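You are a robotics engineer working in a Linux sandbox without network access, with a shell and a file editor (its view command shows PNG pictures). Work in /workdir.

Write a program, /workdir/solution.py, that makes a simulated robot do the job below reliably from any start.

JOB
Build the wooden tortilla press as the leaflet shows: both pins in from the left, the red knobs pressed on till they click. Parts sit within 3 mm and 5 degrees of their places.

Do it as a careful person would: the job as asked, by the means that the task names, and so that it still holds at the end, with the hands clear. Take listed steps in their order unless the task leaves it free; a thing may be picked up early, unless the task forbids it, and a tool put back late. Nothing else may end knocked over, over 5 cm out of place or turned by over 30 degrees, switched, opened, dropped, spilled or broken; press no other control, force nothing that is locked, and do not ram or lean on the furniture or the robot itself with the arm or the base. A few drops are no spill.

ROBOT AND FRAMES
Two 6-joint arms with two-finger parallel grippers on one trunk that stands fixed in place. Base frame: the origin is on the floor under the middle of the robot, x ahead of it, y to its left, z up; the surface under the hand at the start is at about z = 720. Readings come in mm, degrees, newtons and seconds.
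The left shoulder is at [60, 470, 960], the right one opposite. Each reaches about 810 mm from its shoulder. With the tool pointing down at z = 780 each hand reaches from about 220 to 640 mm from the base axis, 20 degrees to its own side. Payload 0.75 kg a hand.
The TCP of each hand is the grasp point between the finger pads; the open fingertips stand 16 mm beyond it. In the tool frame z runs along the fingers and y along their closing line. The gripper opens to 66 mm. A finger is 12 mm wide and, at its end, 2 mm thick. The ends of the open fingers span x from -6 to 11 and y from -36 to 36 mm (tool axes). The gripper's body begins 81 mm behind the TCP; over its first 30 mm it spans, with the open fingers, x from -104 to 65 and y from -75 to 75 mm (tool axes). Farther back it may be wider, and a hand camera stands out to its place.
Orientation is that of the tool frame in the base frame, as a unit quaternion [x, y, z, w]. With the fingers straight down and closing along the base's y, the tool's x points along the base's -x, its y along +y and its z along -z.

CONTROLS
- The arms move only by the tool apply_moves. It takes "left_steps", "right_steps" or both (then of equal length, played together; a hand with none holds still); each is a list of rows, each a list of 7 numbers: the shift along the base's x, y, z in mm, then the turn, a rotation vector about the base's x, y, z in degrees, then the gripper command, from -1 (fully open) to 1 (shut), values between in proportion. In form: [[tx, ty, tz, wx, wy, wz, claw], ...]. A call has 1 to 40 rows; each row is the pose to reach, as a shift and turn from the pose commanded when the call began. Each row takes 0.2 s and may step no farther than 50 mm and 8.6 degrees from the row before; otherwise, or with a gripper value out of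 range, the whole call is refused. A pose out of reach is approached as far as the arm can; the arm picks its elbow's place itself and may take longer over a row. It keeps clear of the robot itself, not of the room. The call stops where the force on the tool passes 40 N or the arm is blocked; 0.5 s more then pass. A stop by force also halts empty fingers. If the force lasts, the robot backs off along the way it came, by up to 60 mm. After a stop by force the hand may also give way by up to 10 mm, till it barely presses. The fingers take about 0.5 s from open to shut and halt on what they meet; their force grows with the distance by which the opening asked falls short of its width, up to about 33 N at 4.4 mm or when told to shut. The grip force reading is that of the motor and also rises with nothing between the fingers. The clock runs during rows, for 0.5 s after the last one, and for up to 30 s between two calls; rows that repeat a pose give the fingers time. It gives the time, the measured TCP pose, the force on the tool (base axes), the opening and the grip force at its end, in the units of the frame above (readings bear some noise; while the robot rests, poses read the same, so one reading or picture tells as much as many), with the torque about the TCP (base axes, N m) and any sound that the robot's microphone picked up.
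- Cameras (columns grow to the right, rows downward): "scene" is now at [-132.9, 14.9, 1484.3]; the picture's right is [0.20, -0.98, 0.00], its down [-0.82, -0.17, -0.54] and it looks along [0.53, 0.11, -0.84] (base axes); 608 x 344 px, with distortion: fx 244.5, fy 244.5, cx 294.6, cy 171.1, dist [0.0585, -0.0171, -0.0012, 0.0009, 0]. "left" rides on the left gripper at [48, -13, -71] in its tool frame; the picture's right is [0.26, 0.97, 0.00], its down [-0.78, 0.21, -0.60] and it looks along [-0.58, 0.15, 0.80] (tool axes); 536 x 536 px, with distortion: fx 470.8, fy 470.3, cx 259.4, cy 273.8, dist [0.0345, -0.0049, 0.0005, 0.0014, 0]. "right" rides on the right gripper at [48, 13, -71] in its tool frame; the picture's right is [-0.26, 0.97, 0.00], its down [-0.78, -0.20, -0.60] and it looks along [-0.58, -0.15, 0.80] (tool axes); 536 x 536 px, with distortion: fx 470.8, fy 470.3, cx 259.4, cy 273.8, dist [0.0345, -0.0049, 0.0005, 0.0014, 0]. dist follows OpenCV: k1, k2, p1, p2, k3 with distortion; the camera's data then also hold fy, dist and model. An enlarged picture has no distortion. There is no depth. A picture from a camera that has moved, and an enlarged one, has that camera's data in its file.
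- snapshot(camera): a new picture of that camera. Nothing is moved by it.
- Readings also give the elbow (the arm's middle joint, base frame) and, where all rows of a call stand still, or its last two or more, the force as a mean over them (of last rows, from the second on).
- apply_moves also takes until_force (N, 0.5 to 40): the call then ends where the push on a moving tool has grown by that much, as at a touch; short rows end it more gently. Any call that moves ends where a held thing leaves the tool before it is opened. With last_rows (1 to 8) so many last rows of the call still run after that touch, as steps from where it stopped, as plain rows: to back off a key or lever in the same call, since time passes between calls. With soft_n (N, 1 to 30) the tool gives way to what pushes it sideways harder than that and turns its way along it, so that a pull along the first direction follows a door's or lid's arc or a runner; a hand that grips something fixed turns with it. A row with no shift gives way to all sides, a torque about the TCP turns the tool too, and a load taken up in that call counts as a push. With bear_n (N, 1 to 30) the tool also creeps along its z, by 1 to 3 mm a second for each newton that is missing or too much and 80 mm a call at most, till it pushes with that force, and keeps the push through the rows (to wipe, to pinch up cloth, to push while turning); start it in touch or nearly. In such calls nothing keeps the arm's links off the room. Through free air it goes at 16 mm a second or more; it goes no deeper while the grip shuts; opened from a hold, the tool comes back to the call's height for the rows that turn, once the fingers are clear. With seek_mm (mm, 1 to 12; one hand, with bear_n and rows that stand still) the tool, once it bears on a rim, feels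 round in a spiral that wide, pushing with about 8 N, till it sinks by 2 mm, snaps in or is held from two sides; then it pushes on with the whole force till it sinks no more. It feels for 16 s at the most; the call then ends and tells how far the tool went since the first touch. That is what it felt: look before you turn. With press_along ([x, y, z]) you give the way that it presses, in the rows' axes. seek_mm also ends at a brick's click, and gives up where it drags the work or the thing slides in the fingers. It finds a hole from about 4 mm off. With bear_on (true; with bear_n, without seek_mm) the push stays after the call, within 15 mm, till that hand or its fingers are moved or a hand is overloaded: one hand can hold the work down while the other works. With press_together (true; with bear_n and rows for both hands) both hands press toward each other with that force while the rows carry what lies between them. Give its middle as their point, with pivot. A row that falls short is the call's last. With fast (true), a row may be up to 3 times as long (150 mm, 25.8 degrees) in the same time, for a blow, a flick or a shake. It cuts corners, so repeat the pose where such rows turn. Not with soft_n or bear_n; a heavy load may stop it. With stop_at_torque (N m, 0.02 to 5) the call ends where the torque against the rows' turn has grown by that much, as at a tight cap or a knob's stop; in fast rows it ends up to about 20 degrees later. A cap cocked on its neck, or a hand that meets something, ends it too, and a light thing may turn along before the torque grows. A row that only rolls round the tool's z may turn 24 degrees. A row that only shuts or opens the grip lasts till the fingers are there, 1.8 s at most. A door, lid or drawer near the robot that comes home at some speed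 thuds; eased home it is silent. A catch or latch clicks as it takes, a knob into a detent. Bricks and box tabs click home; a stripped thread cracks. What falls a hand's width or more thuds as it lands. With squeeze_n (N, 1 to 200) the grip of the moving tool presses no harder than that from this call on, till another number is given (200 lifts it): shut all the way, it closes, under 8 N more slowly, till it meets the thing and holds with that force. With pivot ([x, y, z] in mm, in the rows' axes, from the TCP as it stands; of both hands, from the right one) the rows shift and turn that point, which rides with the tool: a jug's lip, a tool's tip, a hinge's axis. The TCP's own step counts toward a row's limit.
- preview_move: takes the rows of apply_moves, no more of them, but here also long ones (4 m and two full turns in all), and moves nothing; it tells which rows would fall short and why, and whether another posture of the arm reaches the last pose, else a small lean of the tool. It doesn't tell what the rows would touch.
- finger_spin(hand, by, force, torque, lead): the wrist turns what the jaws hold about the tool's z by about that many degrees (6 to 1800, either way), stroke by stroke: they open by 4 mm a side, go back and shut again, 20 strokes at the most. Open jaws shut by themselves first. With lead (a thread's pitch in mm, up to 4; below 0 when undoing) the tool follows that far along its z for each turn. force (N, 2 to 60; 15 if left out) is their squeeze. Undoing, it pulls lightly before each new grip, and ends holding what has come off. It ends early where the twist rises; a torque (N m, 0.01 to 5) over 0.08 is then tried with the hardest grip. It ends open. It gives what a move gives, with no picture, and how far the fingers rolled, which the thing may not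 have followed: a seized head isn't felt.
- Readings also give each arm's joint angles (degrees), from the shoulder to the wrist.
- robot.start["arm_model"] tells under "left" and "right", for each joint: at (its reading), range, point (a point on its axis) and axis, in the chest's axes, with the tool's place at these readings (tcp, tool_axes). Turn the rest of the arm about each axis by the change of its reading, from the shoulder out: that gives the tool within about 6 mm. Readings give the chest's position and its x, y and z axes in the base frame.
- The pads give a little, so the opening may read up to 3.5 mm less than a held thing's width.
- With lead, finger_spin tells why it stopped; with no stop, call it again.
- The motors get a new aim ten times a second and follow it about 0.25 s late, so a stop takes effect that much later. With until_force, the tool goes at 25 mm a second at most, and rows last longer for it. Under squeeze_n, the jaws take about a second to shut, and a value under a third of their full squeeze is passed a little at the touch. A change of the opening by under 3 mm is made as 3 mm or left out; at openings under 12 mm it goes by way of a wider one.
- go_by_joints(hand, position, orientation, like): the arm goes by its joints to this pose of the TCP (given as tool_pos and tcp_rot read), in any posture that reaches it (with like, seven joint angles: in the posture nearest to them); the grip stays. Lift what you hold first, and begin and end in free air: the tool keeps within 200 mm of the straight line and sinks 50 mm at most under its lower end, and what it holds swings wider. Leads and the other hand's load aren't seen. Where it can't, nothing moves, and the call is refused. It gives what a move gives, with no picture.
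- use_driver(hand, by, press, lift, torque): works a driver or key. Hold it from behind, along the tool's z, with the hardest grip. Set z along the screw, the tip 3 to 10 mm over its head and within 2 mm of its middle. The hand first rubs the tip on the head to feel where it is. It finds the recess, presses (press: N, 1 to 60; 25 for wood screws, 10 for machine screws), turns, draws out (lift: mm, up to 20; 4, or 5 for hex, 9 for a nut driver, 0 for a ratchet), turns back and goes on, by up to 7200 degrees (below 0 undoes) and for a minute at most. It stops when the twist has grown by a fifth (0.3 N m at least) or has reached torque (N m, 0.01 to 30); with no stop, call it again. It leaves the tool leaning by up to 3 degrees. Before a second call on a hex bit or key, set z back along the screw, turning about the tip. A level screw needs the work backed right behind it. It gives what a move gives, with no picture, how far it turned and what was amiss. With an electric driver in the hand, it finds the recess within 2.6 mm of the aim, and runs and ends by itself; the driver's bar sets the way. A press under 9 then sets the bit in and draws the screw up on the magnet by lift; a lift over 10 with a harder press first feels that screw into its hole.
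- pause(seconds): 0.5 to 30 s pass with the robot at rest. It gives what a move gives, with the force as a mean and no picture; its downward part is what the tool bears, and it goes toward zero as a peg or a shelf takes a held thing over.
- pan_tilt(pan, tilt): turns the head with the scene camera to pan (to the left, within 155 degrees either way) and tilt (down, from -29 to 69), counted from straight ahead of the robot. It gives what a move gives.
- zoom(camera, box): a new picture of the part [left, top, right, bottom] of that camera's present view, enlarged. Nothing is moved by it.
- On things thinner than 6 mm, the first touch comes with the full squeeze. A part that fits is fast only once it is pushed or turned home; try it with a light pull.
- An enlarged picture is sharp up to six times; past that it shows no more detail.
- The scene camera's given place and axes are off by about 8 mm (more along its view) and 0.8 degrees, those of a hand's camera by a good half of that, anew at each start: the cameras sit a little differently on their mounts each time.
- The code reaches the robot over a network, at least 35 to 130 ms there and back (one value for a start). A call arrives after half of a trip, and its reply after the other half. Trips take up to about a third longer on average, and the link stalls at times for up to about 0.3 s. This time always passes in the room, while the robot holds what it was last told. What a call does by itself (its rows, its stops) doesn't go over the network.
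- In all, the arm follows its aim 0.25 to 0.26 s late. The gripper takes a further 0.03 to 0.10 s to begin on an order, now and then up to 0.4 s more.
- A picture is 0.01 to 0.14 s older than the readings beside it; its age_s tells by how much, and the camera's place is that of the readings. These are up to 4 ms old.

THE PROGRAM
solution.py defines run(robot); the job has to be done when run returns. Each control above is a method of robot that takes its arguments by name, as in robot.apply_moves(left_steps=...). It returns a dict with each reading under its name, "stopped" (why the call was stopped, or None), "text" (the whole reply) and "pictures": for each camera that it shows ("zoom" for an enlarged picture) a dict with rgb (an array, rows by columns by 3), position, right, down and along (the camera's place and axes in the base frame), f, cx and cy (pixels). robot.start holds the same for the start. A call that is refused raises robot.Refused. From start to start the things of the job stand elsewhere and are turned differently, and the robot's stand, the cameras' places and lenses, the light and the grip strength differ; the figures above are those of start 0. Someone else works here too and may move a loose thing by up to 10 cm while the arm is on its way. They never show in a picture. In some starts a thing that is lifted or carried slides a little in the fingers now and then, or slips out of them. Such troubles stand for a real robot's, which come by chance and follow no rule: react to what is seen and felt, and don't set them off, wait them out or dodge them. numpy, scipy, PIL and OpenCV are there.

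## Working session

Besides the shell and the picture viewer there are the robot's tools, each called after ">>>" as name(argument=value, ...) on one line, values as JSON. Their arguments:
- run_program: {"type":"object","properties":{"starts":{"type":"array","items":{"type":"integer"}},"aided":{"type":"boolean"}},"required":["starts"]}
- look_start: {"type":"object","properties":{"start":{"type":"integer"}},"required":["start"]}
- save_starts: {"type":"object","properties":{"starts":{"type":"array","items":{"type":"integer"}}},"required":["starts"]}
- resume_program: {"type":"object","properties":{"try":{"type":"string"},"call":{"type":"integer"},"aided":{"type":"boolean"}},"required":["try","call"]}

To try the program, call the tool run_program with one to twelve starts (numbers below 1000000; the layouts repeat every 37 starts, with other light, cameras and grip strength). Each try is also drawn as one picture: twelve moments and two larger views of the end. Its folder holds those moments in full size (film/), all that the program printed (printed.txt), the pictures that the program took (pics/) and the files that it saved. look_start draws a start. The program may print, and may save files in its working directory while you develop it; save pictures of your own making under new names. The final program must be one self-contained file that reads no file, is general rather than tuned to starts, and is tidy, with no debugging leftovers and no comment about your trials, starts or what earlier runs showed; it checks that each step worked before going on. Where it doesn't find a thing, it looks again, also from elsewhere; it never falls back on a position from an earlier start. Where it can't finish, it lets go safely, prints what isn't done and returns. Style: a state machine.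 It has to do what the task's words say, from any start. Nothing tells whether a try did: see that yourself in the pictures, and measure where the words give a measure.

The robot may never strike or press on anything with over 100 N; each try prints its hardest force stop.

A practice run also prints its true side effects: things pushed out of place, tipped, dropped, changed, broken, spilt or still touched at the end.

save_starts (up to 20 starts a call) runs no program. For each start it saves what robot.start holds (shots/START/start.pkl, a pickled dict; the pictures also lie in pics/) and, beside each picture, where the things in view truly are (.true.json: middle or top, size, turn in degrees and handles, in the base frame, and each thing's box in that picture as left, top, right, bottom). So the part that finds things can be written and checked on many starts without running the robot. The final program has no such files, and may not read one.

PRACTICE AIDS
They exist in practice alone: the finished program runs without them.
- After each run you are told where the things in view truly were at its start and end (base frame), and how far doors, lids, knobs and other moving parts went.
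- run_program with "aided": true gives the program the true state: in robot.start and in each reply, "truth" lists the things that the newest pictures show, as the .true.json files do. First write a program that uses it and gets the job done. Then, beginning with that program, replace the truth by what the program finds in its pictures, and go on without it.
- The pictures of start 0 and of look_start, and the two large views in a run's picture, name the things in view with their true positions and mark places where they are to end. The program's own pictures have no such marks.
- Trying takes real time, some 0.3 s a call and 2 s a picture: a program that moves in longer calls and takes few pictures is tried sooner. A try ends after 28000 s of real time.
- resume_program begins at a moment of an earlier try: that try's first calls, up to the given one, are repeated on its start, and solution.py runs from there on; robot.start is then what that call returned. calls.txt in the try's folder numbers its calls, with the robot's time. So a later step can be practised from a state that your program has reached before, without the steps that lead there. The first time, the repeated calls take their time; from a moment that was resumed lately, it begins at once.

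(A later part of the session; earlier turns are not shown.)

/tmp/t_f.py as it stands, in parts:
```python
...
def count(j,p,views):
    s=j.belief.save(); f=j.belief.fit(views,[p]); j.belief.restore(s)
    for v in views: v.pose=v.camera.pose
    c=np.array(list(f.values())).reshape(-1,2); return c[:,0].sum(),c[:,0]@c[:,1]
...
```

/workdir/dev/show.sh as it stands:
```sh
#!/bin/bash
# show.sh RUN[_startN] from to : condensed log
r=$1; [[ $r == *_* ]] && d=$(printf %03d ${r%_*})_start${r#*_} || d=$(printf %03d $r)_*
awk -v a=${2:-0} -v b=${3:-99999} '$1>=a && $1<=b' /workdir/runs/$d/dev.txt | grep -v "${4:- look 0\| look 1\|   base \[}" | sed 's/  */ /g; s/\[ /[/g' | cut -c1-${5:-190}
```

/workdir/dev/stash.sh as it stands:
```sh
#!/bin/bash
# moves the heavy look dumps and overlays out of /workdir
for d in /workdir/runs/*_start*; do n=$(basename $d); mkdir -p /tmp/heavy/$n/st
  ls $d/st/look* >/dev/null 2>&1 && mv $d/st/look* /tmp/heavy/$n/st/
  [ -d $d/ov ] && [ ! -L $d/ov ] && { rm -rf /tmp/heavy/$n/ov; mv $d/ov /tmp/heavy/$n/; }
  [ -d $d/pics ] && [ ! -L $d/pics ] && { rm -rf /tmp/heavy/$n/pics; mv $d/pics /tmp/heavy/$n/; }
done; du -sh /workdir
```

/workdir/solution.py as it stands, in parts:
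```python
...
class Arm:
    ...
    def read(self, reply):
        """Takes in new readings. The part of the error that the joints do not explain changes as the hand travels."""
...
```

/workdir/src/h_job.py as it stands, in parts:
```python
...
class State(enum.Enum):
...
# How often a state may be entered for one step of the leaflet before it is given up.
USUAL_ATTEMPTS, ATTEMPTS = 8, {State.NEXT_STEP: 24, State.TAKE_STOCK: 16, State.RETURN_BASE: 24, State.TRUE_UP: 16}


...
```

```bash
cd /workdir; dev/stash.sh; dev/show.sh 45_50 425 510 "zzz" 170 | grep -v "  base \[\| base \[" | cut -c1-170 | head -120
```

```text
1.2G	/workdir
 427 665 look 0427_083 board 0.94 base 0.96 lid 0.96 lever 0.90 knob 0.82 knob 0.73 post 1.00 post 0.98 block 0.91 block 0.97 bar 0.99 pin 0.48 pin 0.81 finger 0.79 finge
 427 665 released [-7.6 -1.8 45.5] [-0.1 0. 0.2]
 427 665 ===== next_step pressure bar 1 cpu 218
 427 665 placed pressure bar [-7.6 -1.8 45.5] [-0.1 0. 0.2] misfit [0.1 0.7 0.2]
 427 665 INJECT lever roll [0. 0. 1.]
 427 665 ===== pick lever 1 cpu 218
 427 665 plan lever [587.6 -191.7 738.9] right cost 1.1+1.6 z [0.26, -0.02, -0.97] open 38 tip [2.1 -3.7 0. ]
 428 696 travel l [326.6 469.1 982.4] miss 8.7 2.4 q [-0. -17. 120. -1. 77. -0.]
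 429 701 travel r [576.8 -192.6 761.3] miss 8.6 0.9 q [32. 52. 63. -11. 54. 35.]
 431 701 look 0431_084 board 0.90 base 0.90 lid 0.93 lever 0.84 knob 0.91 knob 0.93 block 0.89 block 0.97 bar 0.99 pin 0.75 finger 0.94 finger 0.83 | l 0.1/0.0 r 1.3/0.2 
 435 708 settle r 4 calls miss [-0.9 -1.5 -1.3] ang 0.8 F [6.7 4. -7.3]
 437 711 settle r 1 calls miss [0.1 -0.5 1. ] ang 0.5 F [-24.7 -14.3 4.3]
 438 712 grip r 0 -> 23.2
 439 714 ===== mate lever 1 cpu 243
 441 714 look 0441_085 board 0.94 base 0.93 lid 0.94 lever 0.77 knob 0.92 knob 0.92 block 0.89 block 0.97 bar 1.00 pin 0.81 finger 0.85 finger 0.58 | l 0.0/0.0 r 0.5/0.1 
 441 714 watch True nose [216.6 -188.3 -55.2] ang 89.1 sd [0.6 0.3 0.7 0.4 0.2 0.2] F [-4.3 -2.5 -10.3] gap 23.2
 441 714 ===== set_aside lever 1 cpu 245
 442 731 travel r [559.5 -295.8 785.9] miss 1.9 0.1 q [35. 38. 109. -107. 39. 60.]
 443 732 settle r 1 calls miss [0.6 0. 0.3] ang 0.3 F [3.4 3.3 3.7]
 445 732 look 0445_086 board 0.91 lever 0.77 knob 0.84 finger 0.92 finger 0.53 | l 0.1/0.0 r 1.4/0.7 cpu 0.5
 445 732 watch True nose [233.6 -381.9 -47.3] ang 68.8 sd [0.9 0.5 1.1 0.3 0.4 0.2] F [3.4 3.3 3.7] gap 23.2
 446 736 settle r 1 calls miss [-1. -0.8 -0.7] ang 0.1 F [-11.3 -6.9 9.8]
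 448 736 look 0448_087 board 0.91 lever 0.68 knob 0.83 finger 0.93 finger 0.55 | l 0.1/0.0 r 0.9/0.4 cpu 0.5
 448 736 watch True nose [233. -380.9 -77.3] ang 70.0 sd [0.8 0.4 0.9 0.3 0.3 0.2] F [-11.3 -6.9 9.8] gap 23.2
 451 742 press 3 calls r miss [-0.7 0.5 -0.9] F [3.8 0.6 8.2]
 452 743 grip r 32 -> 32.0
 455 745 look 0455_088 board 0.90 base 0.97 lid 1.00 lever 0.80 knob 0.95 knob 0.92 block 0.98 pin 0.95 finger 0.99 finger 0.77 | l 0.1/0.0 r 0.4/0.2 cpu 0.6
 455 745 released [172.5 -290.3 -31.4] [0.5 4.5 59.4]
 455 745 lever released; y axis [-0.9 0.5 -0. ] at [546.9 -291.4 739.9]
 455 745 ===== next_step lever 1 cpu 257
 455 745 placed pressure bar [-7.7 -1.8 45.5] [-0.1 0.1 0.2] misfit [0. 0.7 0.3]
 455 745 ===== pick lever 2 cpu 257
 455 745 plan lever [546.9 -291.4 739.9] right cost 0.9+1.1 z [0.02, -0.03, -1.0] open 38 tip [0. 0. 5.5]
 457 765 travel r [544.9 -293.4 768.9] miss 3.2 0.4 q [22. 44. 75. -3. 60. 141.]
 459 765 look 0459_089 board 0.88 base 0.96 lid 1.00 lever 0.79 knob 0.92 knob 0.86 block 0.98 pin 0.92 finger 0.95 finger 0.84 | l 0.2/0.0 r 1.0/0.3 cpu 0.6
 459 765 ROLL FLIP [-0. 0. 1.]
 459 765 ===== pick lever 3 cpu 267
 459 765 plan lever [547.5 -291. 739.7] right cost 0.1+2.1 z [0.02, -0.02, -1.0] open 38 tip [-0. -1.5 0. ]
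 460 797 travel r [544.8 -290.1 771. ] miss 3.0 0.4 q [22. 45. 73. -2. 61. -39.]
 462 797 look 0462_090 board 0.91 base 0.96 lid 0.98 lever 0.84 knob 0.92 knob 0.92 block 0.97 pin 0.92 finger 0.99 finger 0.83 | l 0.1/0.0 r 0.3/0.4 cpu 0.6
 463 799 settle r 1 calls miss [-0.7 0.4 -1.4] ang 0.9 F [-14.3 -5.4 2.5]
 465 802 settle r 1 calls miss [0.2 0.8 -0.4] ang 0.5 F [-19.9 -8.5 5.2]
 466 804 grip r 0 -> 23.2
 467 806 STOP stopped in row 7 (right hand): the held thing left the tool; the commanded pose is now the measured one
 469 808 ===== mate lever 2 cpu 291
 469 808 ! watch the lever has slipped from the fingers
 469 808 TROUBLE the lever has slipped from the fingers
 469 808 ===== take_stock lever 1 cpu 291
 470 812 travel r [328.8 -470. 980.4] miss 6.6 1.0 q [1. -16. 119. -0. 75. -2.]
 471 812 look 0471_091 board 0.93 | l 0.0/0.0 r 0.0/0.0 cpu 0.3
 472 812 look 0472_092 board 0.96 base 0.96 lid 0.95 knob 0.91 post 1.00 post 0.99 block 0.91 block 0.99 bar 1.00 pin 0.77 | l 0.0/0.0 r 0.0/0.0 cpu 0.4
 472 812 ===== next_step lever 2 cpu 291
 472 812 placed pressure bar [-7.8 -1.7 45.5] [-0. 0.1 0.3] misfit [0.1 0.6 0.3]
 472 812 ===== pick lever 4 cpu 291
 473 815 travel r [435.1 -370.3 986.4] miss 1.4 0.5 q [11. 9. 90. 9. 83. -23.]
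 475 815 look 0475_093 board 0.97 base 0.98 lid 0.99 knob 0.91 knob 0.84 block 0.98 bar 0.99 pin 0.91 | l 0.0/0.0 r 0.4/0.3 cpu 0.6
 475 815 plan lever [547.1 -292. 739. ] right cost 0.1+2.1 z [0.01, -0.02, -1.0] open 38 tip [-0. -1.5 0. ]
 476 847 travel r [548.6 -292.2 770.7] miss 2.7 0.1 q [22. 45. 73. -2. 61. -40.]
 478 847 look 0478_094 board 0.91 base 0.96 lid 1.00 lever 0.85 knob 0.91 knob 0.92 block 1.00 pin 0.91 finger 0.99 finger 0.82 | l 0.0/0.0 r 0.8/0.1 cpu 0.6
 480 850 settle r 2 calls miss [0.2 0.1 2.1] ang 0.2 F [8.3 4.1 -6.4]
 482 853 settle r 1 calls miss [0.8 0.6 0.3] ang 0.5 F [3. 2.6 5. ]
 483 855 grip r 0 -> 23.2
 484 857 ===== mate lever 3 cpu 321
 486 857 look 0486_095 board 0.95 lever 0.83 knob 0.88 finger 0.98 finger 0.59 | l 0.0/0.0 r 0.4/0.1 cpu 0.6
 486 857 watch True nose [225. -379.3 -59.8] ang 103.8 sd [0.7 0.4 0.9 0.2 0.3 0.2] F [2.3 1.3 -9.7] gap 23.2
 486 857 ===== set_aside lever 2 cpu 323
 487 870 travel r [559.1 -293.9 789. ] miss 5.5 0.8 q [38. 42. 97. -78. 50. 36.]
 489 872 settle r 2 calls miss [0.8 0.5 0.5] ang 0.3 F [0.6 -0.7 -9.3]
 491 872 look 0491_096 board 0.93 lever 0.58 knob 0.85 finger 0.98 finger 0.61 | l 0.0/0.0 r 0.2/0.1 cpu 0.5
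 491 872 watch False nose [231. -339.3 -29.9] ang 59.1 sd [1.6 1.7 1. 0.5 0.5 0.3] F [0.6 -0.7 -9.3] gap 23.2
 495 881 settle r 4 calls miss [-0.4 -1.2 -1. ] ang 2.0 F [4. 3.6 8.4]
 497 881 look 0497_097 board 0.91 lever 0.39 knob 0.82 finger 0.95 finger 0.63 | l 0.1/0.0 r 1.2/0.3 cpu 0.5
 497 881 watch False nose [217.1 -408.1 -71.1] ang 69.7 sd [0.9 0.5 1. 0.3 0.5 0.2] F [4. 3.6 8.4] gap 23.2
 499 888 press 2 calls r miss [-4.6 8.1 -8.3] F [-14.9 -13.1 24.5]
 500 889 grip r 32 -> 31.6
 503 891 look 0503_098 board 0.88 base 0.96 lid 1.00 lever 0.72 knob 0.94 knob 0.88 block 0.97 pin 0.94 finger 0.95 finger 0.80 | l 0.1/0.0 r 0.8/0.2 cpu 0.6
 503 891 released [179.8 -300.3 -28.5] [0. 6.4 58.6]
 503 891 lever released; y axis [-0.9 0.5 -0. ] at [554.3 -301.2 743.6]
 503 891 ===== next_step lever 3 cpu 334
 503 891 placed pressure bar [-7.8 -1.7 45.5] [-0. 0.1 0.3] misfit [0.1 0.7 0.3]
 503 891 ===== pick lever 5 cpu 334
 503 891 stopped by request
```

```bash
cd /workdir; dev/show.sh 45_46 494 570 "zzz" 170 | grep -v " base \[" | head -70; echo; dev/show.sh 45_55 446 480 "zzz" 170 | grep -v " base \[" | head -50
```

```text
 495 775 look 0495_085 board 0.92 base 0.95 lid 0.94 lever 0.92 knob 0.78 post 1.00 post 0.96 block 0.95 block 0.91 bar 0.97 pin 0.93 pin 0.61 finger 0.80 finger 0.98 | l
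 495 775 released [-9.3 0.4 45.6] [-0.2 0.6 -0.3]
 495 775 ===== next_step pressure bar 1 cpu 247
 495 775 placed pressure bar [-9.3 0.4 45.6] [-0.2 0.6 -0.3] misfit [0.6 0.7 0.7]
 495 775 INJECT lever roll [0. 0. 1.]
 495 775 ===== pick lever 1 cpu 247
 495 775 plan lever [584.1 -189.4 738.1] right cost 0.9+1.6 z [0.25, -0.02, -0.97] open 38 tip [2.1 -3.7 0. ]
 496 803 travel l [328.2 469.6 981.1] miss 7.2 1.9 q [-2. -16. 119. 3. 77. 0.]
 497 808 travel r [577.4 -188.4 760.3] miss 8.0 0.6 q [32. 52. 62. -9. 53. 38.]
 499 808 look 0499_086 board 0.90 base 0.95 lid 0.98 lever 0.76 knob 0.92 knob 0.95 block 0.86 block 0.94 bar 1.00 pin 0.92 finger 0.85 finger 0.86 | l 0.1/0.0 r 0.8/0.3 
 501 812 settle r 2 calls miss [1.3 0. 2. ] ang 0.7 F [12.8 7.4 -6.4]
 506 819 settle r 4 calls miss [0.5 -0.7 0.2] ang 1.1 F [24.6 16. -7.9]
 507 820 grip r 0 -> 23.2
 508 822 ===== mate lever 1 cpu 269
 510 822 look 0510_087 board 0.95 base 0.95 lid 0.93 lever 0.71 knob 0.91 knob 0.91 block 0.96 block 0.96 bar 1.00 pin 0.90 finger 0.63 finger 0.53 | l 0.1/0.0 r 0.6/0.2 
 510 822 watch True nose [209.4 -195.4 -53.1] ang 90.1 sd [0.5 0.3 0.7 0.4 0.2 0.1] F [0.8 -0.6 -9.8] gap 23.2
 510 822 ===== set_aside lever 1 cpu 271
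 511 835 travel r [554.2 -292.1 784.1] miss 2.3 0.4 q [34. 37. 110. -104. 37. 62.]
 512 836 settle r 1 calls miss [0.1 0.2 -0.1] ang 0.6 F [-12.1 -5.8 7. ]
 514 836 look 0514_088 board 0.97 lever 0.67 knob 0.88 finger 0.63 finger 0.57 | l 0.1/0.0 r 1.0/0.1 cpu 0.5
 514 836 watch True nose [229.4 -393.2 -45.5] ang 69.7 sd [1. 0.5 1.2 0.3 0.4 0.3] F [-12.1 -5.8 7. ] gap 23.2
 515 840 settle r 1 calls miss [-0.6 -0.7 1.2] ang 0.4 F [-10.5 -7.4 8.6]
 517 840 look 0517_089 board 0.90 lever 0.70 knob 0.88 finger 0.56 finger 0.53 | l 0.0/0.0 r 0.4/0.2 cpu 0.5
 517 840 watch True nose [228.8 -391.7 -77.8] ang 70.1 sd [0.9 0.5 1.1 0.3 0.4 0.2] F [-10.5 -7.4 8.6] gap 23.2
 518 844 press 1 calls r miss [-0.8 -1.4 -0.2] F [-12. -8.8 8.6]
 519 845 grip r 32 -> 31.9
 522 847 look 0522_090 board 0.84 base 0.94 lid 1.00 lever 0.30 knob 0.87 knob 0.89 block 1.00 pin 0.87 finger 0.75 finger 0.82 | l 0.0/0.0 r 0.4/0.5 cpu 0.6
 522 847 ! release the lever is not where it was put
 522 847 TROUBLE the lever is not where it was put
 522 847 ===== take_stock lever 1 cpu 282
 523 855 travel r [328.4 -470.4 977.4] miss 3.6 0.9 q [0. -16. 120. 0. 74. 1.]
 524 855 look 0524_091 board 0.95 | l 0.0/0.0 r 0.0/0.0 cpu 0.3
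 525 855 look 0525_092 board 0.95 base 0.95 lid 0.95 knob 0.91 post 1.00 post 0.92 block 0.94 block 0.93 bar 1.00 pin 0.85 | l 0.0/0.0 r 0.0/0.0 cpu 0.4
 525 855 ===== next_step lever 1 cpu 283
 525 855 placed pressure bar [-9.3 0.3 45.6] [0.1 0.3 -0.2] misfit [0.6 0.7 0.3]
 525 855 ===== pick lever 2 cpu 283
 526 858 travel r [435.1 -370. 985.4] miss 1.7 0.7 q [10. 9. 90. 10. 83. -20.]
 528 858 look 0528_093 board 0.95 base 0.94 lid 0.86 knob 0.92 knob 0.86 block 1.00 bar 0.98 pin 0.92 finger 0.75 finger 0.85 | l 0.0/0.0 r 0.2/0.3 cpu 0.6
 528 858 plan lever [565.5 -299.3 738.5] right cost 1.1+1.1 z [0.01, -0.03, -1.0] open 38 tip [0. 0. 5.5]
 529 879 travel r [563.3 -301.3 764.8] miss 4.6 0.4 q [19. 47. 70. -1. 62. 143.]
 531 879 look 0531_094 board 0.92 base 0.94 lid 1.00 lever 0.88 knob 0.91 knob 0.90 pin 0.91 finger 0.87 finger 0.85 | l 0.1/0.0 r 0.6/0.2 cpu 0.5
 532 882 settle r 1 calls miss [-0.3 -1.6 1.3] ang 1.0 F [-9.2 -4.2 -5. ]
 539 890 settle r 6 calls miss [0.5 0.6 1. ] ang 0.5 F [2.6 0.7 -8.5]
 540 892 grip r 0 -> 23.5
 541 894 ===== mate lever 2 cpu 298
 543 894 look 0543_095 board 0.97 lever 0.85 knob 0.89 finger 0.69 finger 0.65 | l 0.0/0.0 r 0.6/0.2 cpu 0.5
 543 894 watch True nose [242.9 -398.5 -58.3] ang 59.8 sd [0.5 0.3 0.8 0.3 0.3 0.2] F [-3.4 -1.4 -10.6] gap 23.5
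 544 901 travel l [301.8 150.7 928.7] miss 3.9 0.3 q [31. 10. 109. 47. 68. -48.]
 546 915 travel r [364.7 13.6 876.3] miss 2.5 0.7 q [59. 45. 51. -2. 78. -119.]
 546 915 settle r 0 calls miss [-0.1 -1.9 -0.9] ang 0.7 F [5.2 6. 6.4]
 549 915 look 0549_096 board 0.92 base 0.93 lid 0.87 lever 0.76 knob 0.92 knob 0.94 post 0.97 post 0.92 block 0.94 bar 0.97 pin 0.92 finger 0.95 finger 1.00 finger 0.68 f
 549 915 watch True nose [-0.2 2.5 58.8] ang 1.3 sd [0.2 0.2 0.3 0.3 0.1 0.1] F [5.2 6. 6.4] gap 23.0
 551 921 settle r 2 calls miss [0. 0.6 0.5] ang 0.1 F [3.3 6.7 -6.8]
 554 921 look 0554_097 board 0.94 base 0.94 lid 0.89 lever 0.75 knob 1.00 knob 0.98 post 0.98 post 0.94 block 0.93 bar 0.96 pin 1.00 finger 0.95 finger 0.98 finger 0.64 f
 554 921 watch True nose [-0.5 -0.5 37.6] ang 0.2 sd [0.2 0.2 0.2 0.2 0.1 0.1] F [3.3 6.7 -6.8] gap 23.0
 560 932 settle r 6 calls miss [-0.1 -0.1 0.5] ang 0.5 F [-6.1 -11.8 0.6]
 564 939 settle r 3 calls miss [-1.1 0.3 1.1] ang 0.4 F [-2. -1.8 4.5]
 567 939 look 0567_098 board 0.91 base 0.92 lid 0.83 lever 0.75 knob 1.00 knob 0.81 post 0.96 post 0.93 block 0.95 bar 0.97 pin 1.00 finger 0.95 finger 0.99 finger 0.61 f
 567 939 watch True nose [1. -1.2 36.5] ang 17.7 sd [0.2 0.2 0.2 0.2 0.1 0.1] F [-2. -1.8 4.5] gap 23.0
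 570 947 settle r 3 calls miss [-1.1 1. -0.8] ang 0.5 F [-1.6 -3.9 -10. ]

 447 743 look 0447_084 board 0.89 base 0.90 lid 0.90 lever 0.90 knob 0.83 post 0.98 post 0.94 block 0.61 block 0.82 bar 0.82 pin 0.97 finger 0.87 finger 0.96 | l 0.4/0.4 
 447 743 released [-8.5 0.2 45.8] [-0.3 0.6 -0.3]
 447 743 ===== next_step pressure bar 1 cpu 219
 447 743 placed pressure bar [-8.5 0.2 45.8] [-0.3 0.6 -0.3] misfit [0.6 0.3 0.8]
 447 743 INJECT lever roll [0. 0. 1.]
 447 743 ===== pick lever 1 cpu 219
 447 743 plan lever [535.9 -235.9 740.6] right cost 0.2+1.6 z [-0.01, -0.01, -1.0] open 38 tip [-0. -4. 0.]
 448 773 travel l [327.8 468.9 981.4] miss 7.6 1.8 q [-0. -16. 120. 1. 75. 3.]
 449 778 travel r [533.7 -236.6 765.4] miss 6.7 0.7 q [27. 49. 68. -2. 64. 24.]
 451 778 look 0451_085 board 0.90 base 0.89 lid 0.97 lever 0.05 knob 0.80 knob 0.94 block 0.66 block 0.99 bar 0.89 pin 0.85 finger 0.82 finger 0.86 | l 0.1/0.0 r 0.0/0.1 
 451 778 ===== pick lever 2 cpu 247
 451 778 plan lever [537.1 -292.3 739.7] right cost 2.2+1.5 z [0.0, -0.01, -1.0] open 38 tip [0. 0. 3.5]
 452 800 travel r [533.9 -293.4 764.3] miss 7.6 0.9 q [22. 44. 78. -3. 59. -162.]
 454 800 look 0454_086 board 0.91 base 0.89 lid 0.97 lever 0.95 knob 0.79 knob 0.91 block 0.68 block 0.87 bar 0.89 pin 0.91 finger 0.99 finger 0.82 | l 0.0/0.0 r 2.0/0.3 
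 455 802 settle r 1 calls miss [0.3 -0.4 1.5] ang 0.3 F [18.4 6.6 -6.7]
 457 806 settle r 1 calls miss [-0. -1. -0.2] ang 0.1 F [-16.8 -7. 4.6]
 458 807 grip r 0 -> 23.4
 459 810 ===== mate lever 1 cpu 256
 461 810 look 0461_087 board 0.94 base 0.94 lid 0.97 lever 0.95 knob 0.86 knob 0.90 post 1.00 post 0.96 block 0.67 bar 1.00 pin 0.90 finger 0.97 finger 0.69 | l 0.0/0.0 r
 461 810 watch True nose [175.9 -246.8 -57.1] ang 7.2 sd [0.6 0.3 0.7 0.4 0.3 0.2] F [-1.4 -0.2 -10.5] gap 23.4
 462 815 travel l [294. 95.9 924.8] miss 5.7 0.4 q [40. 15. 103. 46. 63. -38.]
 463 819 travel r [355.7 -43.7 883.8] miss 1.6 0.2 q [58. 33. 73. -7. 70. -121.]
 463 819 settle r 0 calls miss [0.2 -0.4 -1.4] ang 0.2 F [2.9 2.7 6.2]
 466 819 look 0466_088 board 0.92 base 0.92 lid 0.88 lever 0.70 knob 0.99 knob 1.00 post 0.94 post 0.95 block 0.60 bar 0.95 pin 0.70 pin 1.00 finger 0.98 finger 0.98 fing
 466 819 watch True nose [-1.9 1. 61.8] ang 1.3 sd [0.2 0.2 0.3 0.3 0.1 0.1] F [2.9 2.7 6.2] gap 23.4
 468 826 settle r 2 calls miss [0.4 0.4 0.6] ang 0.4 F [-4.8 -7.4 -4.6]
 471 826 look 0471_089 board 0.91 base 0.90 lid 0.86 lever 0.69 knob 0.96 knob 1.00 post 0.92 post 0.86 block 0.64 bar 0.96 pin 1.00 finger 0.98 finger 0.98 finger 0.94 f
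 471 826 watch True nose [-0.4 -0.3 37.5] ang 0.4 sd [0.2 0.2 0.2 0.2 0.1 0.1] F [-4.8 -7.4 -4.6] gap 23.4
 471 826 settle r 0 calls miss [0.4 0.3 0.6] ang 0.4 F [-4.8 -7.4 -4.6]
 474 836 settle r 2 calls miss [0.4 0.6 0.3] ang 0.1 F [-5.8 -9.7 2.2]
 477 836 look 0477_090 board 0.93 base 0.93 lid 0.90 lever 0.76 knob 0.88 knob 1.00 post 0.94 post 0.94 block 0.66 block 1.00 bar 0.97 pin 1.00 finger 0.98 finger 0.98 fi
 477 836 watch True nose [-0.1 -1.3 36.9] ang 18.4 sd [0.2 0.2 0.2 0.2 0.1 0.1] F [-5.8 -9.7 2.2] gap 23.4
 480 844 settle r 3 calls miss [-0. -0.3 0.3] ang 0.3 F [6.8 8.2 -7.4]
```

```bash
cd /workdir; cat /tmp/m.py; python3 /tmp/m.py 045_start50 0486_095 0491_096 0497_097 0503_098
```

```text
import cv2,numpy as np,sys
run=sys.argv[1]
ims=[cv2.imread(f'/tmp/heavy/{run}/ov/{t}.jpg') for t in sys.argv[2:]]
w=max(i.shape[1] for i in ims)
cv2.imwrite('/tmp/m.png',np.vstack([np.pad(i,((0,0),(0,w-i.shape[1]),(0,0))) for i in ims]))
```

View /tmp/m.png

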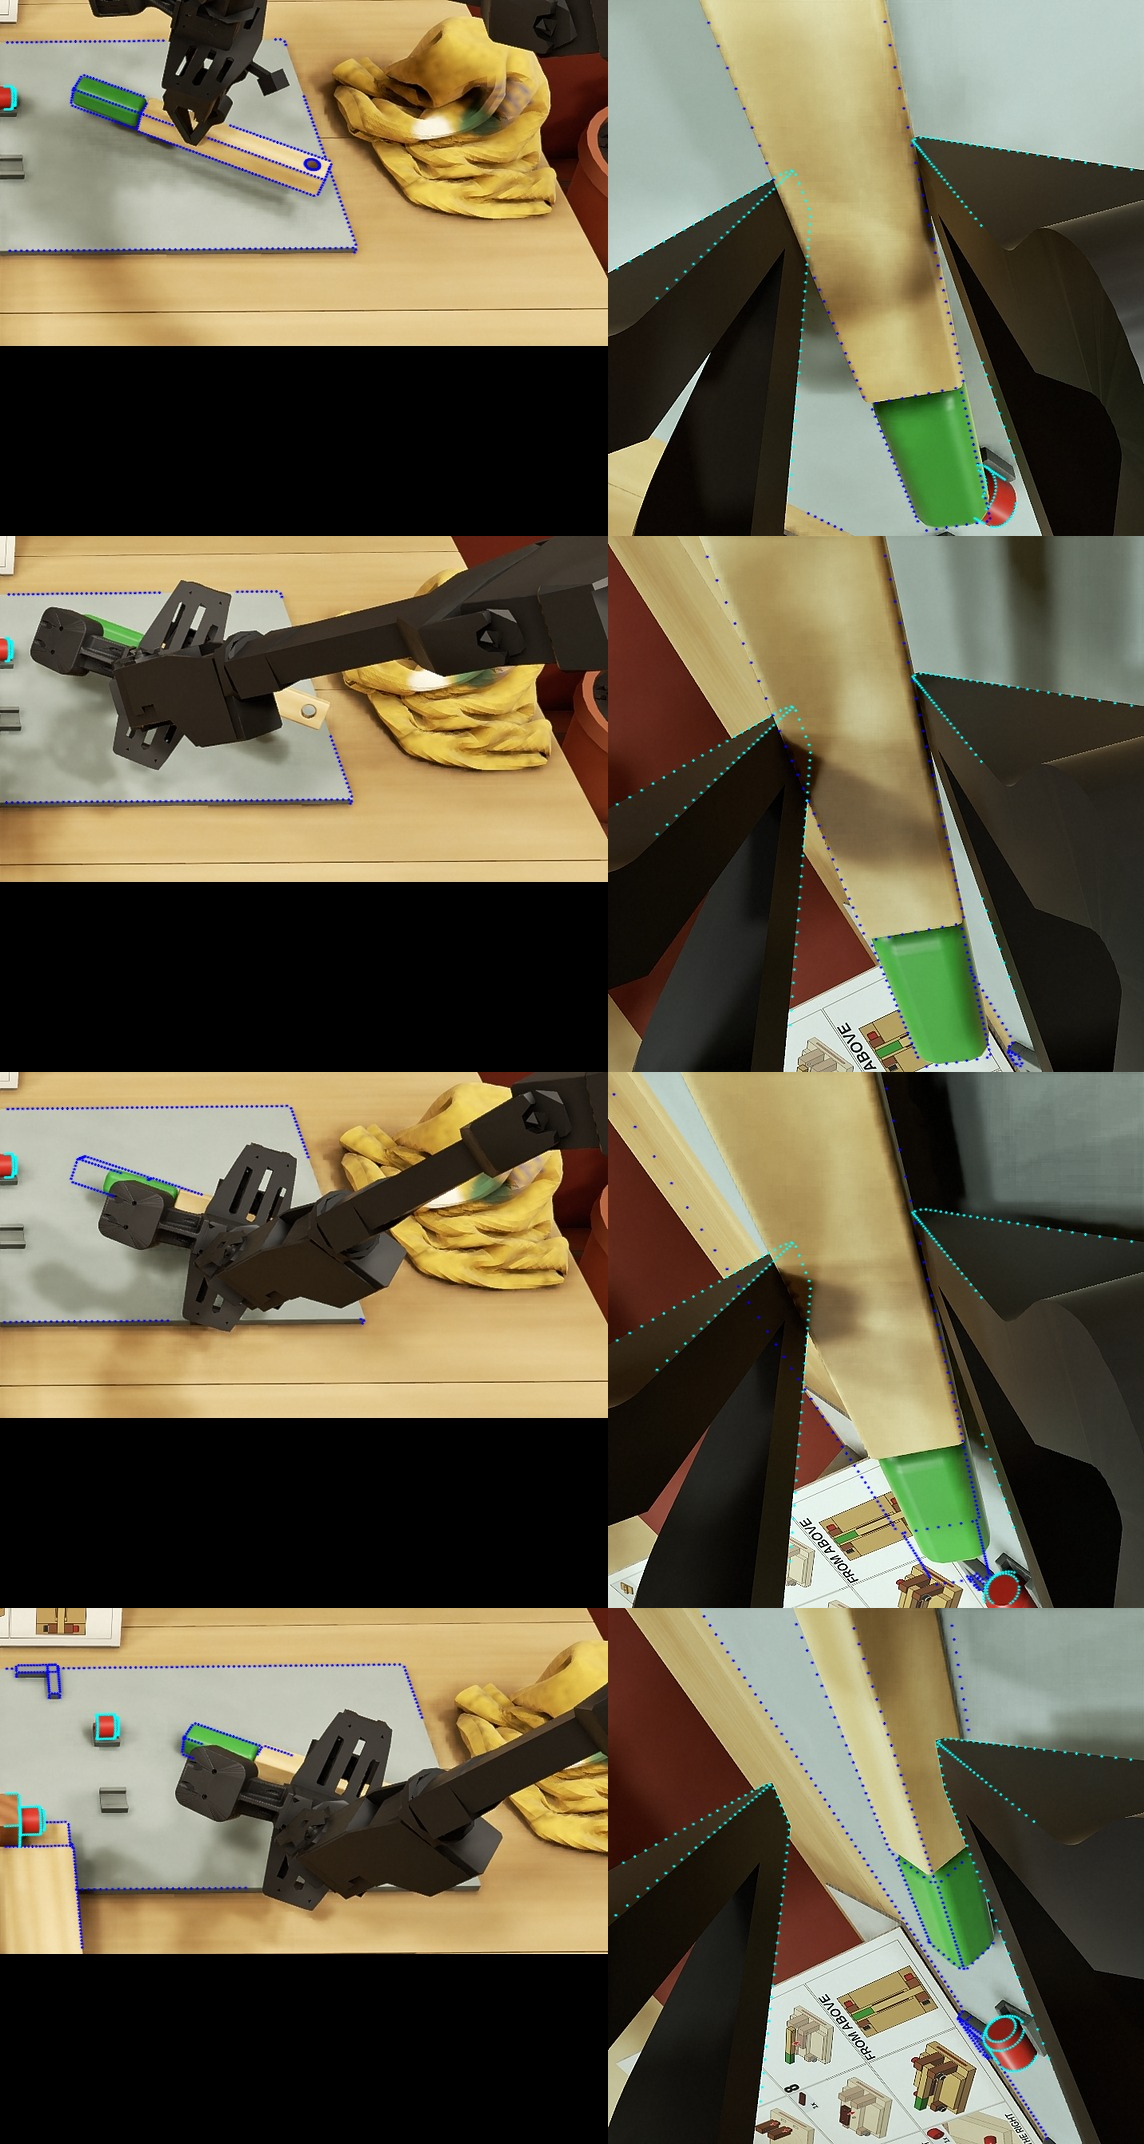

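```bash
cd /workdir; for s in 95 38 67 46 55 50; do echo "== $s"; awk '/INJECT pin/{p=1} p&&/===== pick/{p=0} p' runs/045_start$s/dev.txt | grep -E "INJECT|=====|press|placed|TROUBLE" | sed 's/  */ /g; s/\[ /[/g' | cut -c1-110 | awk '{ if ($3=="press") {n++; last=$0} else { if (n) print "   (" n " presses; last:" last ")"; n=0; print } }'; done
```

```text
== 95
 289 495 INJECT pin stop at 24
   (3 presses; last: 292 500 press 1 calls l miss [-0.3 1.7 -1.8] F [-12.8 12.1 3.8])
 299 508 ===== next_step hinge pin 1 cpu 173
 299 508 placed hinge pin [99.2 65.3 27.3] [-0.4 0.1 0.7] misfit [22.8 0.5 0.8]
 299 508 ===== push_home hinge pin 1 cpu 173
   (4 presses; last: 322 551 press 1 calls l miss [-0.5 -0.1 -0.2] F [-12.8 9.6 6.3])
 326 557 ===== next_step hinge pin 2 cpu 188
 326 557 placed hinge pin [99.8 42.5 27.4] [-0. 0. -0.1] misfit [0. 0.8 0.1]
 591 1095 INJECT pin stop at 57
   (3 presses; last: 595 1103 press 2 calls l miss [-0.6 0.7 0.3] F [-0.8 3.4 -7.7])
 602 1112 ===== next_step lever pin 1 cpu 403
 602 1112 placed lever pin [-101.1 104.3 55.9] [-7.3 0.3 0.7] misfit [62.2 2.8 7.3]
 602 1112 ===== push_home lever pin 1 cpu 403
   (8 presses; last: 638 1171 press 1 calls l miss [0.4 -0.4 0.6] F [-6.7 10.6 6.7])
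 642 1177 ===== next_step lever pin 2 cpu 425
 642 1177 placed lever pin [-100.5 43.2 64.7] [-0.2 -0. -0. ] misfit [0.7 0.6 0.2]
== 38
 307 497 INJECT pin stop at 64.5
   (2 presses; last: 309 501 press 1 calls l miss [-0.1 1. -0.4] F [-17.8 9.4 3.4])
 316 511 ===== next_step hinge pin 1 cpu 145
 316 511 placed hinge pin [99.7 108.2 19. ] [-6.9 -0.8 0.6] misfit [66. 2.8 6.9]
 316 511 ===== push_home hinge pin 1 cpu 145
   (9 presses; last: 366 584 press 3 calls l miss [-1.7 -3.2 1.2] F [-1.9 9.3 -7.7])
 370 590 ===== next_step hinge pin 2 cpu 166
 370 590 placed hinge pin [101. 42.2 26.7] [-0.4 0. -0.2] misfit [-0.3 0.5 0.4]
 641 1133 INJECT pin stop at 32
   (3 presses; last: 644 1138 press 1 calls l miss [0.2 0.5 -0.1] F [-11. 11.8 1.9])
 651 1147 ===== next_step lever pin 1 cpu 366
 651 1147 placed lever pin [-101. 74. 63.9] [-0.8 -0.3 0.6] misfit [31.5 0.1 1. ]
 651 1147 ===== push_home lever pin 1 cpu 366
   (5 presses; last: 681 1203 press 4 calls l miss [-1.9 -1.1 -0.1] F [-7.3 15. 6. ])
 685 1209 ===== next_step lever pin 2 cpu 386
 685 1209 placed lever pin [-100.2 42.9 65.1] [0.1 0. 0.1] misfit [0.4 0.3 0.1]
== 67
 340 549 INJECT pin stop at 24
   (3 presses; last: 343 555 press 1 calls l miss [1.1 0.7 -0.8] F [-13.5 12.1 2.7])
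 350 564 ===== next_step hinge pin 1 cpu 180
 350 564 placed hinge pin [99.1 66.6 27. ] [-0.2 0.2 0.4] misfit [24.1 0.5 0.4]
 350 564 ===== push_home hinge pin 1 cpu 180
   (4 presses; last: 376 608 press 1 calls l miss [0.9 1. -0.9] F [-11. 9.9 6.2])
 380 614 ===== next_step hinge pin 2 cpu 194
 380 614 placed hinge pin [99.3 42.9 27.2] [0.1 0. 0.2] misfit [0.4 0.6 0.2]
 665 1160 INJECT pin stop at 57
   (3 presses; last: 668 1165 press 1 calls l miss [0. 0.6 -0.3] F [-6.3 13. 2.5])
 675 1174 ===== next_step lever pin 1 cpu 412
 675 1174 placed lever pin [-101. 103.6 57.1] [-5.9 -0.1 1.2] misfit [61.3 2. 6. ]
 675 1174 ===== push_home lever pin 1 cpu 412
   (9 presses; last: 719 1242 press 3 calls l miss [-2. -1. 0.4] F [-3.1 11.3 -6. ])
 723 1248 ===== next_step lever pin 2 cpu 437
 723 1248 placed lever pin [-100.7 43. 65. ] [-0.3 0. -0.5] misfit [0.5 0.3 0.6]
== 46
 336 524 INJECT pin stop at 64.5
   (2 presses; last: 338 528 press 1 calls l miss [-0.1 1.1 -0.3] F [-15.4 10.8 2.5])
 345 536 ===== next_step hinge pin 1 cpu 164
 345 536 placed hinge pin [99.6 108. 18.7] [-6.9 -0.1 0.4] misfit [65.8 2.6 6.9]
 345 536 ===== push_home hinge pin 1 cpu 164
   (9 presses; last: 394 605 press 4 calls l miss [-0.5 -1.6 0.8] F [-10.5 11. 0.6])
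 398 611 ===== next_step hinge pin 2 cpu 186
 398 611 placed hinge pin [100.2 42.9 26.7] [-0.2 0. -0.1] misfit [0.4 0.8 0.3]
 678 1113 INJECT pin stop at 32
   (2 presses; last: 680 1117 press 1 calls l miss [0.7 2.3 0.1] F [-6.3 10.1 5.2])
 687 1125 ===== next_step lever pin 1 cpu 368
 687 1125 placed lever pin [-100.4 72.3 64.1] [-0.5 -0.3 -0.3] misfit [29.8 0.7 0.6]
 687 1125 ===== push_home lever pin 1 cpu 368
   (5 presses; last: 717 1179 press 4 calls l miss [-1.9 -0.9 -0.2] F [3.1 7.4 -3.8])
 721 1184 ===== next_step lever pin 2 cpu 387
 721 1184 placed lever pin [-100.6 43. 64.8] [-0.1 -0. 0.1] misfit [0.5 0.3 0.1]
== 55
 309 506 INJECT pin stop at 24
   (3 presses; last: 312 512 press 1 calls l miss [1.1 1. -1.3] F [-15.3 15.1 2.6])
 319 520 ===== next_step hinge pin 1 cpu 144
 319 520 placed hinge pin [99.3 66.4 27. ] [-0.2 -0. 0. ] misfit [23.9 0.4 0.2]
 319 520 ===== push_home hinge pin 1 cpu 144
   (4 presses; last: 342 561 press 1 calls l miss [2.5 0.9 0.9] F [-15.5 11.3 6.6])
 346 567 ===== next_step hinge pin 2 cpu 157
 346 567 placed hinge pin [99. 43.2 27.2] [-0.1 0. 0.1] misfit [0.7 0.7 0.1]
 562 974 INJECT pin stop at 57
   (3 presses; last: 565 981 press 1 calls l miss [-1.1 0.1 0.8] F [-8.8 13.6 0.9])
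 572 990 ===== next_step lever pin 1 cpu 318
 572 990 placed lever pin [-102.2 103.1 57.3] [-5.8 0.3 1.4] misfit [60.8 1.9 6. ]
 572 990 ===== push_home lever pin 1 cpu 318
   (8 presses; last: 610 1052 press 5 calls l miss [-1.1 -0.8 -0.3] F [0.1 3.5 -2.4])
 614 1058 ===== next_step lever pin 2 cpu 340
 614 1058 placed lever pin [-100.5 43.5 64.4] [-0.2 0. -0. ] misfit [1. 0.6 0.2]
== 50
 295 452 INJECT pin stop at 64.5
   (2 presses; last: 297 457 press 1 calls l miss [1.4 1.3 -0.4] F [-12.4 10.8 3.6])
 304 465 ===== next_step hinge pin 1 cpu 142
 304 465 placed hinge pin [98.9 106.4 19.9] [-6. 0.3 0.5] misfit [64.1 2. 6. ]
 304 465 ===== push_home hinge pin 1 cpu 142
   (8 presses; last: 338 515 press 1 calls l miss [0.8 -0.2 0.4] F [-11.9 9.3 6.7])
 342 520 ===== next_step hinge pin 2 cpu 160
 342 520 placed hinge pin [99.8 42.9 27.5] [-0.1 0. 0. ] misfit [0.4 0.6 0.1]
```

```bash
cd /workdir; sed -n 140,313p src/f_bench.py; cat dev/relook.py | head -40
```

```text
            room = np.interp(self.along, (-25, -5, -1.5, 0), (14, 2.2, 1.3, 0.3))
            return (0, 0.0) if abs(near) > slack + room else None
        if leading > 1.5:
            return (1, -1.5 * side) if far > (2 if trailing > -2.5 else 9) + slack else None
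        if leading > -42 and abs(far - ASKEW[1]) > np.interp(leading, (-42, -6), (13, 3.8)) + slack / 2:
            return 1, ASKEW[1] * side
        caught = abs(0.8 * near + 0.2 * far) < 1.5  # It has sunk between the near brackets and can only turn there.
        return (0, ASKEW[0] * side) if leading > -6 and far - near < 10 - slack and not caught else None

    def fit(self, views):
        """Fits all that is known, and open fingers, to the views. Gives the share of each body's edges found."""
        fingers = [finger for arm in self.rig.arms if arm.gap > 15 for finger in arm.fingers]
        shares = self.rig.look(views, self.things + fingers)
        for part in self.parts:
            if part.kind == "lever" and shares.get(part, 0) > 0.6:
                self.check_roll(part, views)
        return shares

    def check_roll(self, lever, views):
        """The lever is square, so only the dark spot of its hole tells on which side it lies."""
        rings = np.array([carry(S, (radius, 12, 0)) for radius in (2.5, 9) for S in turns_about(Y, 12)])
        agreement = 0.0
        for view, quarter in itertools.product(views, range(4)):
            face = lever.pose @ pose(LEVER_HOLE, 90 * quarter * X)
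            points = carry(face, rings)
            facing, pixels = unit(view.pose[:3, 3] - points[0]) @ face[:3, 1], view.project(points)
            if facing > 0.4 and view.inside(pixels).all() and not self.belief.hidden(view, points, [lever]).any():
                inner, outer = view.brightness(pixels).reshape(2, -1)
                darkness = 1 - np.median(inner) / np.percentile(outer, 20)
                agreement += (-1) ** quarter * facing * np.interp(darkness, (0.02, 0.1, 0.2), (-0.6, 0, 1))
        if agreement < -0.35:
            self.belief.put(lever, lever.parent, lever.pose @ pose(turn=90 * X), spread(0.7, 0.7))

    def floors(self, spots):
        """The points over these spots on which a thing could rest: level ones, and those on the press with its tilt."""
        origins, depth = np.c_[spots, np.full(len(spots), TABLE_Z + 200)], np.full(len(spots), 205.0)
        tilted = np.zeros(len(spots), bool)
        for body in self.things:
            if body.root is self.room:
                back = inv(body.pose)
                reach = SHAPES[body.kind].cast(carry(back, origins), -back[:3, 2])
                tilted, depth = np.where(reach < depth, body.rides_on(self.base), tilted), np.minimum(depth, reach)
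        points = origins - np.outer(depth, Z)
        return (points[~tilted], pose()), (points[tilted], pose(turn=turn_of(self.base.pose)))

    def guesses(self, kind, search, poses, spots):
        """Where a part could rest, in one of these poses over one of these spots; the most likely first."""
        (colour, patch), found = next(iter(PATCHES[kind].items())), []
        for floor, tilt in self.floors(spots):
            tested, shifts = np.inf, []
            for T in (tilt @ T for T in poses if len(floor)):
                if length((inner := carry(T, patch.mean(axis=0))) - tested) > 5:
                    tested, shifts = inner, floor[search.tinted(colour, floor + inner)]
                if len(shifts):
                    merit = search.rate(kind, T, shifts)[0]
                    found += [(merit[i], shifted(T, shifts[i])) for i in np.argsort(-merit)[:4]]
        return [T for merit, T in sorted(found, key=lambda guess: -guess[0]) if merit > 0.05]

    def overlaps(self, body, T):
        shape = SHAPES[body.kind]
        core = carry(T, (shape.skin + shape.middle) / 2)
        others = [other for other in self.things if other not in (self.board, body)]
        return any(SHAPES[other.kind].gap(carry(inv(other.pose), core)) < 0 for other in others)

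    def merit(self, body, views, shares, sight=0.1):
        """How well the views bear out a body's pose, for each view's worth of it in them, counting at least `sight`."""
        merit, seen = Search(self.belief, views, [body], 1.2).weigh(body, shares.get(body, 0))
        return merit / max(seen, sight)

    def choose(self, body, views, guesses, parent, least, edges=0):
        """Tries guesses (pose, deviations, their frame), and keeps the best one if its merit is at least `least`.

        It also has to lay so many samples on `edges`.
        """
        belief, judge = self.belief, Search(self.belief, views, [body], 1.2)
        saved, best = belief.save(), (0.0, None)
        for T, deviations, frame in guesses:
            belief.put(body, parent, T, deviations, frame)
            counts = np.array(list(belief.fit(views, [body]).values())).reshape(-1, 2)
            found = counts[:, 0] @ counts[:, 1]
            merit, seen = judge.weigh(body, found / max(counts[:, 0].sum(), 1))
            better = merit > max(best[0], least * seen) and seen > 0.3 and found >= edges
            if better and not (parent is self.board and self.overlaps(body, body.pose)):
                best = (merit, belief.save())
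            belief.restore(saved)
        belief.restore(best[1] or saved)
        for view in views:
            view.pose = view.camera.pose
        if best[1] and body.kind == "lever":
            self.check_roll(body, views)
        return best[1] is not None

    def find_again(self, part, views):
        """Searches the views for a part that is not quite where it was."""
        before, part.known = part.pose, False
        return (self.choose(part, views, [(before, spread(3, 3), pose(part.middle))], part.parent, 0.55)
                or self.find_in_stock(part, views) or self.find(part, views, part.middle, 125))

    def find_in_stock(self, part, views):
        places = [self.board.pose @ pose(place) for place in STOCK[part.kind]]
        guesses = [(T, spread((0.8, 0.8, 0.3), (0.6, 0.6, 1.5)), T) for T in places if not self.overlaps(part, T)]
        return self.choose(part, views, guesses, self.board, 0.38)

    def find(self, part, views, centre, radius):
        """Searches the views for a part that is not known at present, lying flat or leaning. Tells if it was found."""
        kind, shape = part.kind, SHAPES[part.kind]
        least = 0.68 if kind in ("block", "post", "bar", "lid") else 0.58
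        coarse, tilt = max(3.0, shape.size / 14), 4 if kind == "bar" else 1.5
        search, step = Search(self.belief, views, (), coarse), 1.6 * coarse / shape.size / DEGREE

        def likely(poses, reach):
            found = self.guesses(kind, search, poses, grid(centre[:2] - reach, centre[:2] + reach, 1.6 * coarse))
            return distinct(kind, (T for T in found if not self.overlaps(part, T)), 3 * coarse, 25)

        def fits(poses, deviations):
            guesses = [(T, deviations, pose(carry(T, shape.middle))) for T in poses]
            return self.choose(part, views, guesses, self.board, least)

        lying = likely([T for up in UPWARD[kind] for T in resting_poses(kind, up, step)], radius)
        return (fits(lying, spread((coarse, coarse, 0.6 * tilt), (tilt, tilt, 6)))
                or fits(lying[:3], spread((2 * coarse, 2 * coarse, 8), (12, 12, 9)))
                or fits(likely(propped_poses(kind, step), radius + shape.size)[:4], spread(coarse, 6)))

    def base_guesses(self, views):
        """Poses for the base along the whole track on which it is drawn out, the most likely first."""
        search = Search(self.belief, views, [body for body in self.things if body.rides_on(self.base)], 5.0)
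        asides, guesses = grid((0, -84, 0), (0, 84, 0), 6), []
        track = [*(resting_base(along, (-110, -109)) for along in range(-240, -110, 6)),
                 *(resting_base(along, (-146, -145)) for along in range(-144, 1, 6))]
        for rest, yaw in itertools.product(track, range(-12, 13, 3)):
            T = self.board.pose @ rest @ pose(turn=yaw * Z)
            merit = search.rate("base", T, asides)[0]
            guesses.append((merit.max(), shifted(T, asides[merit.argmax()])))
        return [T for _, T in sorted(guesses, key=lambda guess: -guess[0])]

    def fit_base(self, views, guesses, least):
        """Fits the base from guesses (pose, deviations). Gives the shares of the best fit, if that is good enough."""
        saved, best = self.belief.save(), (least, None, None)
        for T, deviations in guesses:
            self.belief.put(self.base, self.board, T, deviations)
            shares = self.fit(views)
            if shares.get(self.base, 0) > best[0]:
                best = (shares[self.base] + 0.03, shares, self.belief.save())
            self.belief.restore(saved)
        self.belief.restore(best[2] or saved)
        return best[1]

    def find_base(self, views):
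        """Searches the views for the base, first near where it was. Gives the shares of the fit."""
        near = [(self.base.pose, scale * spread((1, 1.3, 0.3), (0.4, 0.3, 0.5))) for scale in (0.5, 3, 8)]
        wide = spread((4, 4, 2), (1, 2.5, 2))
        shares = (self.fit_base(views, near, 0.6)
                  or self.fit_base(views, [(T, wide) for T in self.base_guesses(views)[:4]], 0.72))
        if not shares:
            raise Trouble("the base is not to be seen")
        return shares

    def find_in_hand(self, arm, views, shares):
        """Searches the views for a part that may have slid or swung in the fingers. Tells whether it is seen."""
        part, pads, found = arm.held, arm.pose @ pose(FINGERTIP - 6 * Z), []
        search, slides = Search(self.belief, views, [part], 2.5), grid((-32, 0, -20), (32, 0, 32), 4) @ pads[:3, :3].T
        for swing in range(-90, 91, 6):
            T = pads @ pose(turn=swing * Y) @ inv(pads) @ part.pose
            merit = search.rate(part.kind, T, slides)[0]
            found += [(merit[i], shifted(T, slides[i])) for i in np.argsort(-merit)[:3]]
        poses = [T for _, T in sorted(found, key=lambda guess: -guess[0])]
        pinched = [T for T in poses if SHAPES[part.kind].gap((inv(T) @ pads)[None, :3, 3]) < 8]
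        deviations = spread((2.5, 0.4, 2.5), (0.8, 3.5, 0.8))
        guesses = [(T, deviations, pads) for T in [part.pose, *distinct(part.kind, pinched, 7, 10)[:3]]]
        present = self.merit(part, views, shares)
        # A pose that merely hides the faint edges has more merit, but explains less of the pictures.
        edges = shares.get(part, 0) * sum(len(self.belief.visible(view, [part]).get(part, ())) for view in views)
        return (self.choose(part, views, guesses, arm.tool, max(0.3, present + 0.08), 0.9 * edges)
                or present > 0.3 or shares.get(part, 0) > 0.5)
from sol import *
ims=[]
for tag in sys.argv[2:]:
    job,views,bodies,a,k,truth=state(sys.argv[1],'_%03d'%int(tag));t=time.time();before=[arm.pose for arm in job.rig.arms]
    r=job.rig.look(views,bodies,*a,**k);print(tag,' '.join('%s %.2f'%(b.kind,x) for b,x in r.items()),[np.round(apart(T,arm.pose),1) for T,arm in zip(before,job.rig.arms)],'%.1f s'%(time.time()-t))
    ims+=[overlay(job.rig.belief,v,[b for b in bodies if b.known]) for v in views]
save('/workdir/m.png',ims,min(3,len(ims)))
```

```bash
cd /workdir; python3 - <<'EOF'
p='src/h_job.py'; s=open(p).read()
a="USUAL_ATTEMPTS, ATTEMPTS = 8, {State.NEXT_STEP: 24, State.TAKE_STOCK: 16, State.RETURN_BASE: 24, State.TRUE_UP: 16}\n"
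b="USUAL_ATTEMPTS = 8\nATTEMPTS = {State.NEXT_STEP: 24, State.TAKE_STOCK: 16, State.PICK: 12, State.RETURN_BASE: 24, State.TRUE_UP: 16}\n"
assert s.count(a)==1; open(p,'w').write(s.replace(a,b))
EOF
cat src/[a-y]_*.py > solution.py; python3 -m py_compile solution.py && wc -l solution.py; (cd dev; python3 undef.py | grep -v "unused local"); awk 'length>120' solution.py | wc -l
grep -nE "_say|_DEV|_CFG|pickle|open\(|truth|import " solution.py; grep -niE "#.*(trial|start [0-9]|run [0-9]|earlier|debug|todo)" solution.py; sed -n 1,40p solution.py; cp solution.py dev/final_046.py; rm -rf dev/src_046; cp -r src dev/src_046
```

```text
2860 solution.py
longest line 120 lines 2860
0
10:import collections
11:import enum
12:import functools
13:import itertools
14:from typing import NamedTuple
16:import cv2
17:import numpy as np
18:from scipy.spatial.transform import Rotation
"""Builds the wooden tortilla press.

Every part has an edge model that is fitted to the pictures of the head and hand cameras. One Kalman filter
holds the poses of the parts together with the errors of the arms and cameras, so each picture also calibrates
the robot. The far end of the base is beyond a square grasp, so the base is drawn out of its brackets for the
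work and slid home afterwards. The job itself is the state machine in the class Job.

Lengths are in mm, angles in degrees, and poses are 4 x 4 matrices.
"""
import collections
import enum
import functools
import itertools
from typing import NamedTuple

import cv2
import numpy as np
from scipy.spatial.transform import Rotation

# ------------------------------------------------------------------------------------------------ poses

X, Y, Z = AXES = np.eye(3)
DEGREE = np.pi / 180


def pose(at=(0, 0, 0), turn=(0, 0, 0)):
    """The pose with this origin and this rotation vector."""
    T = np.eye(4)
    T[:3, :3] = cv2.Rodrigues(np.asarray(turn, float) * DEGREE)[0]
    T[:3, 3] = at
    return T


def turned(*turns):
    """The rotation made of these rotation vectors, each in the axes that the ones before it leave."""
    T = np.eye(4)
    for turn in turns:
        T = T @ pose(turn=turn)
    return T
```

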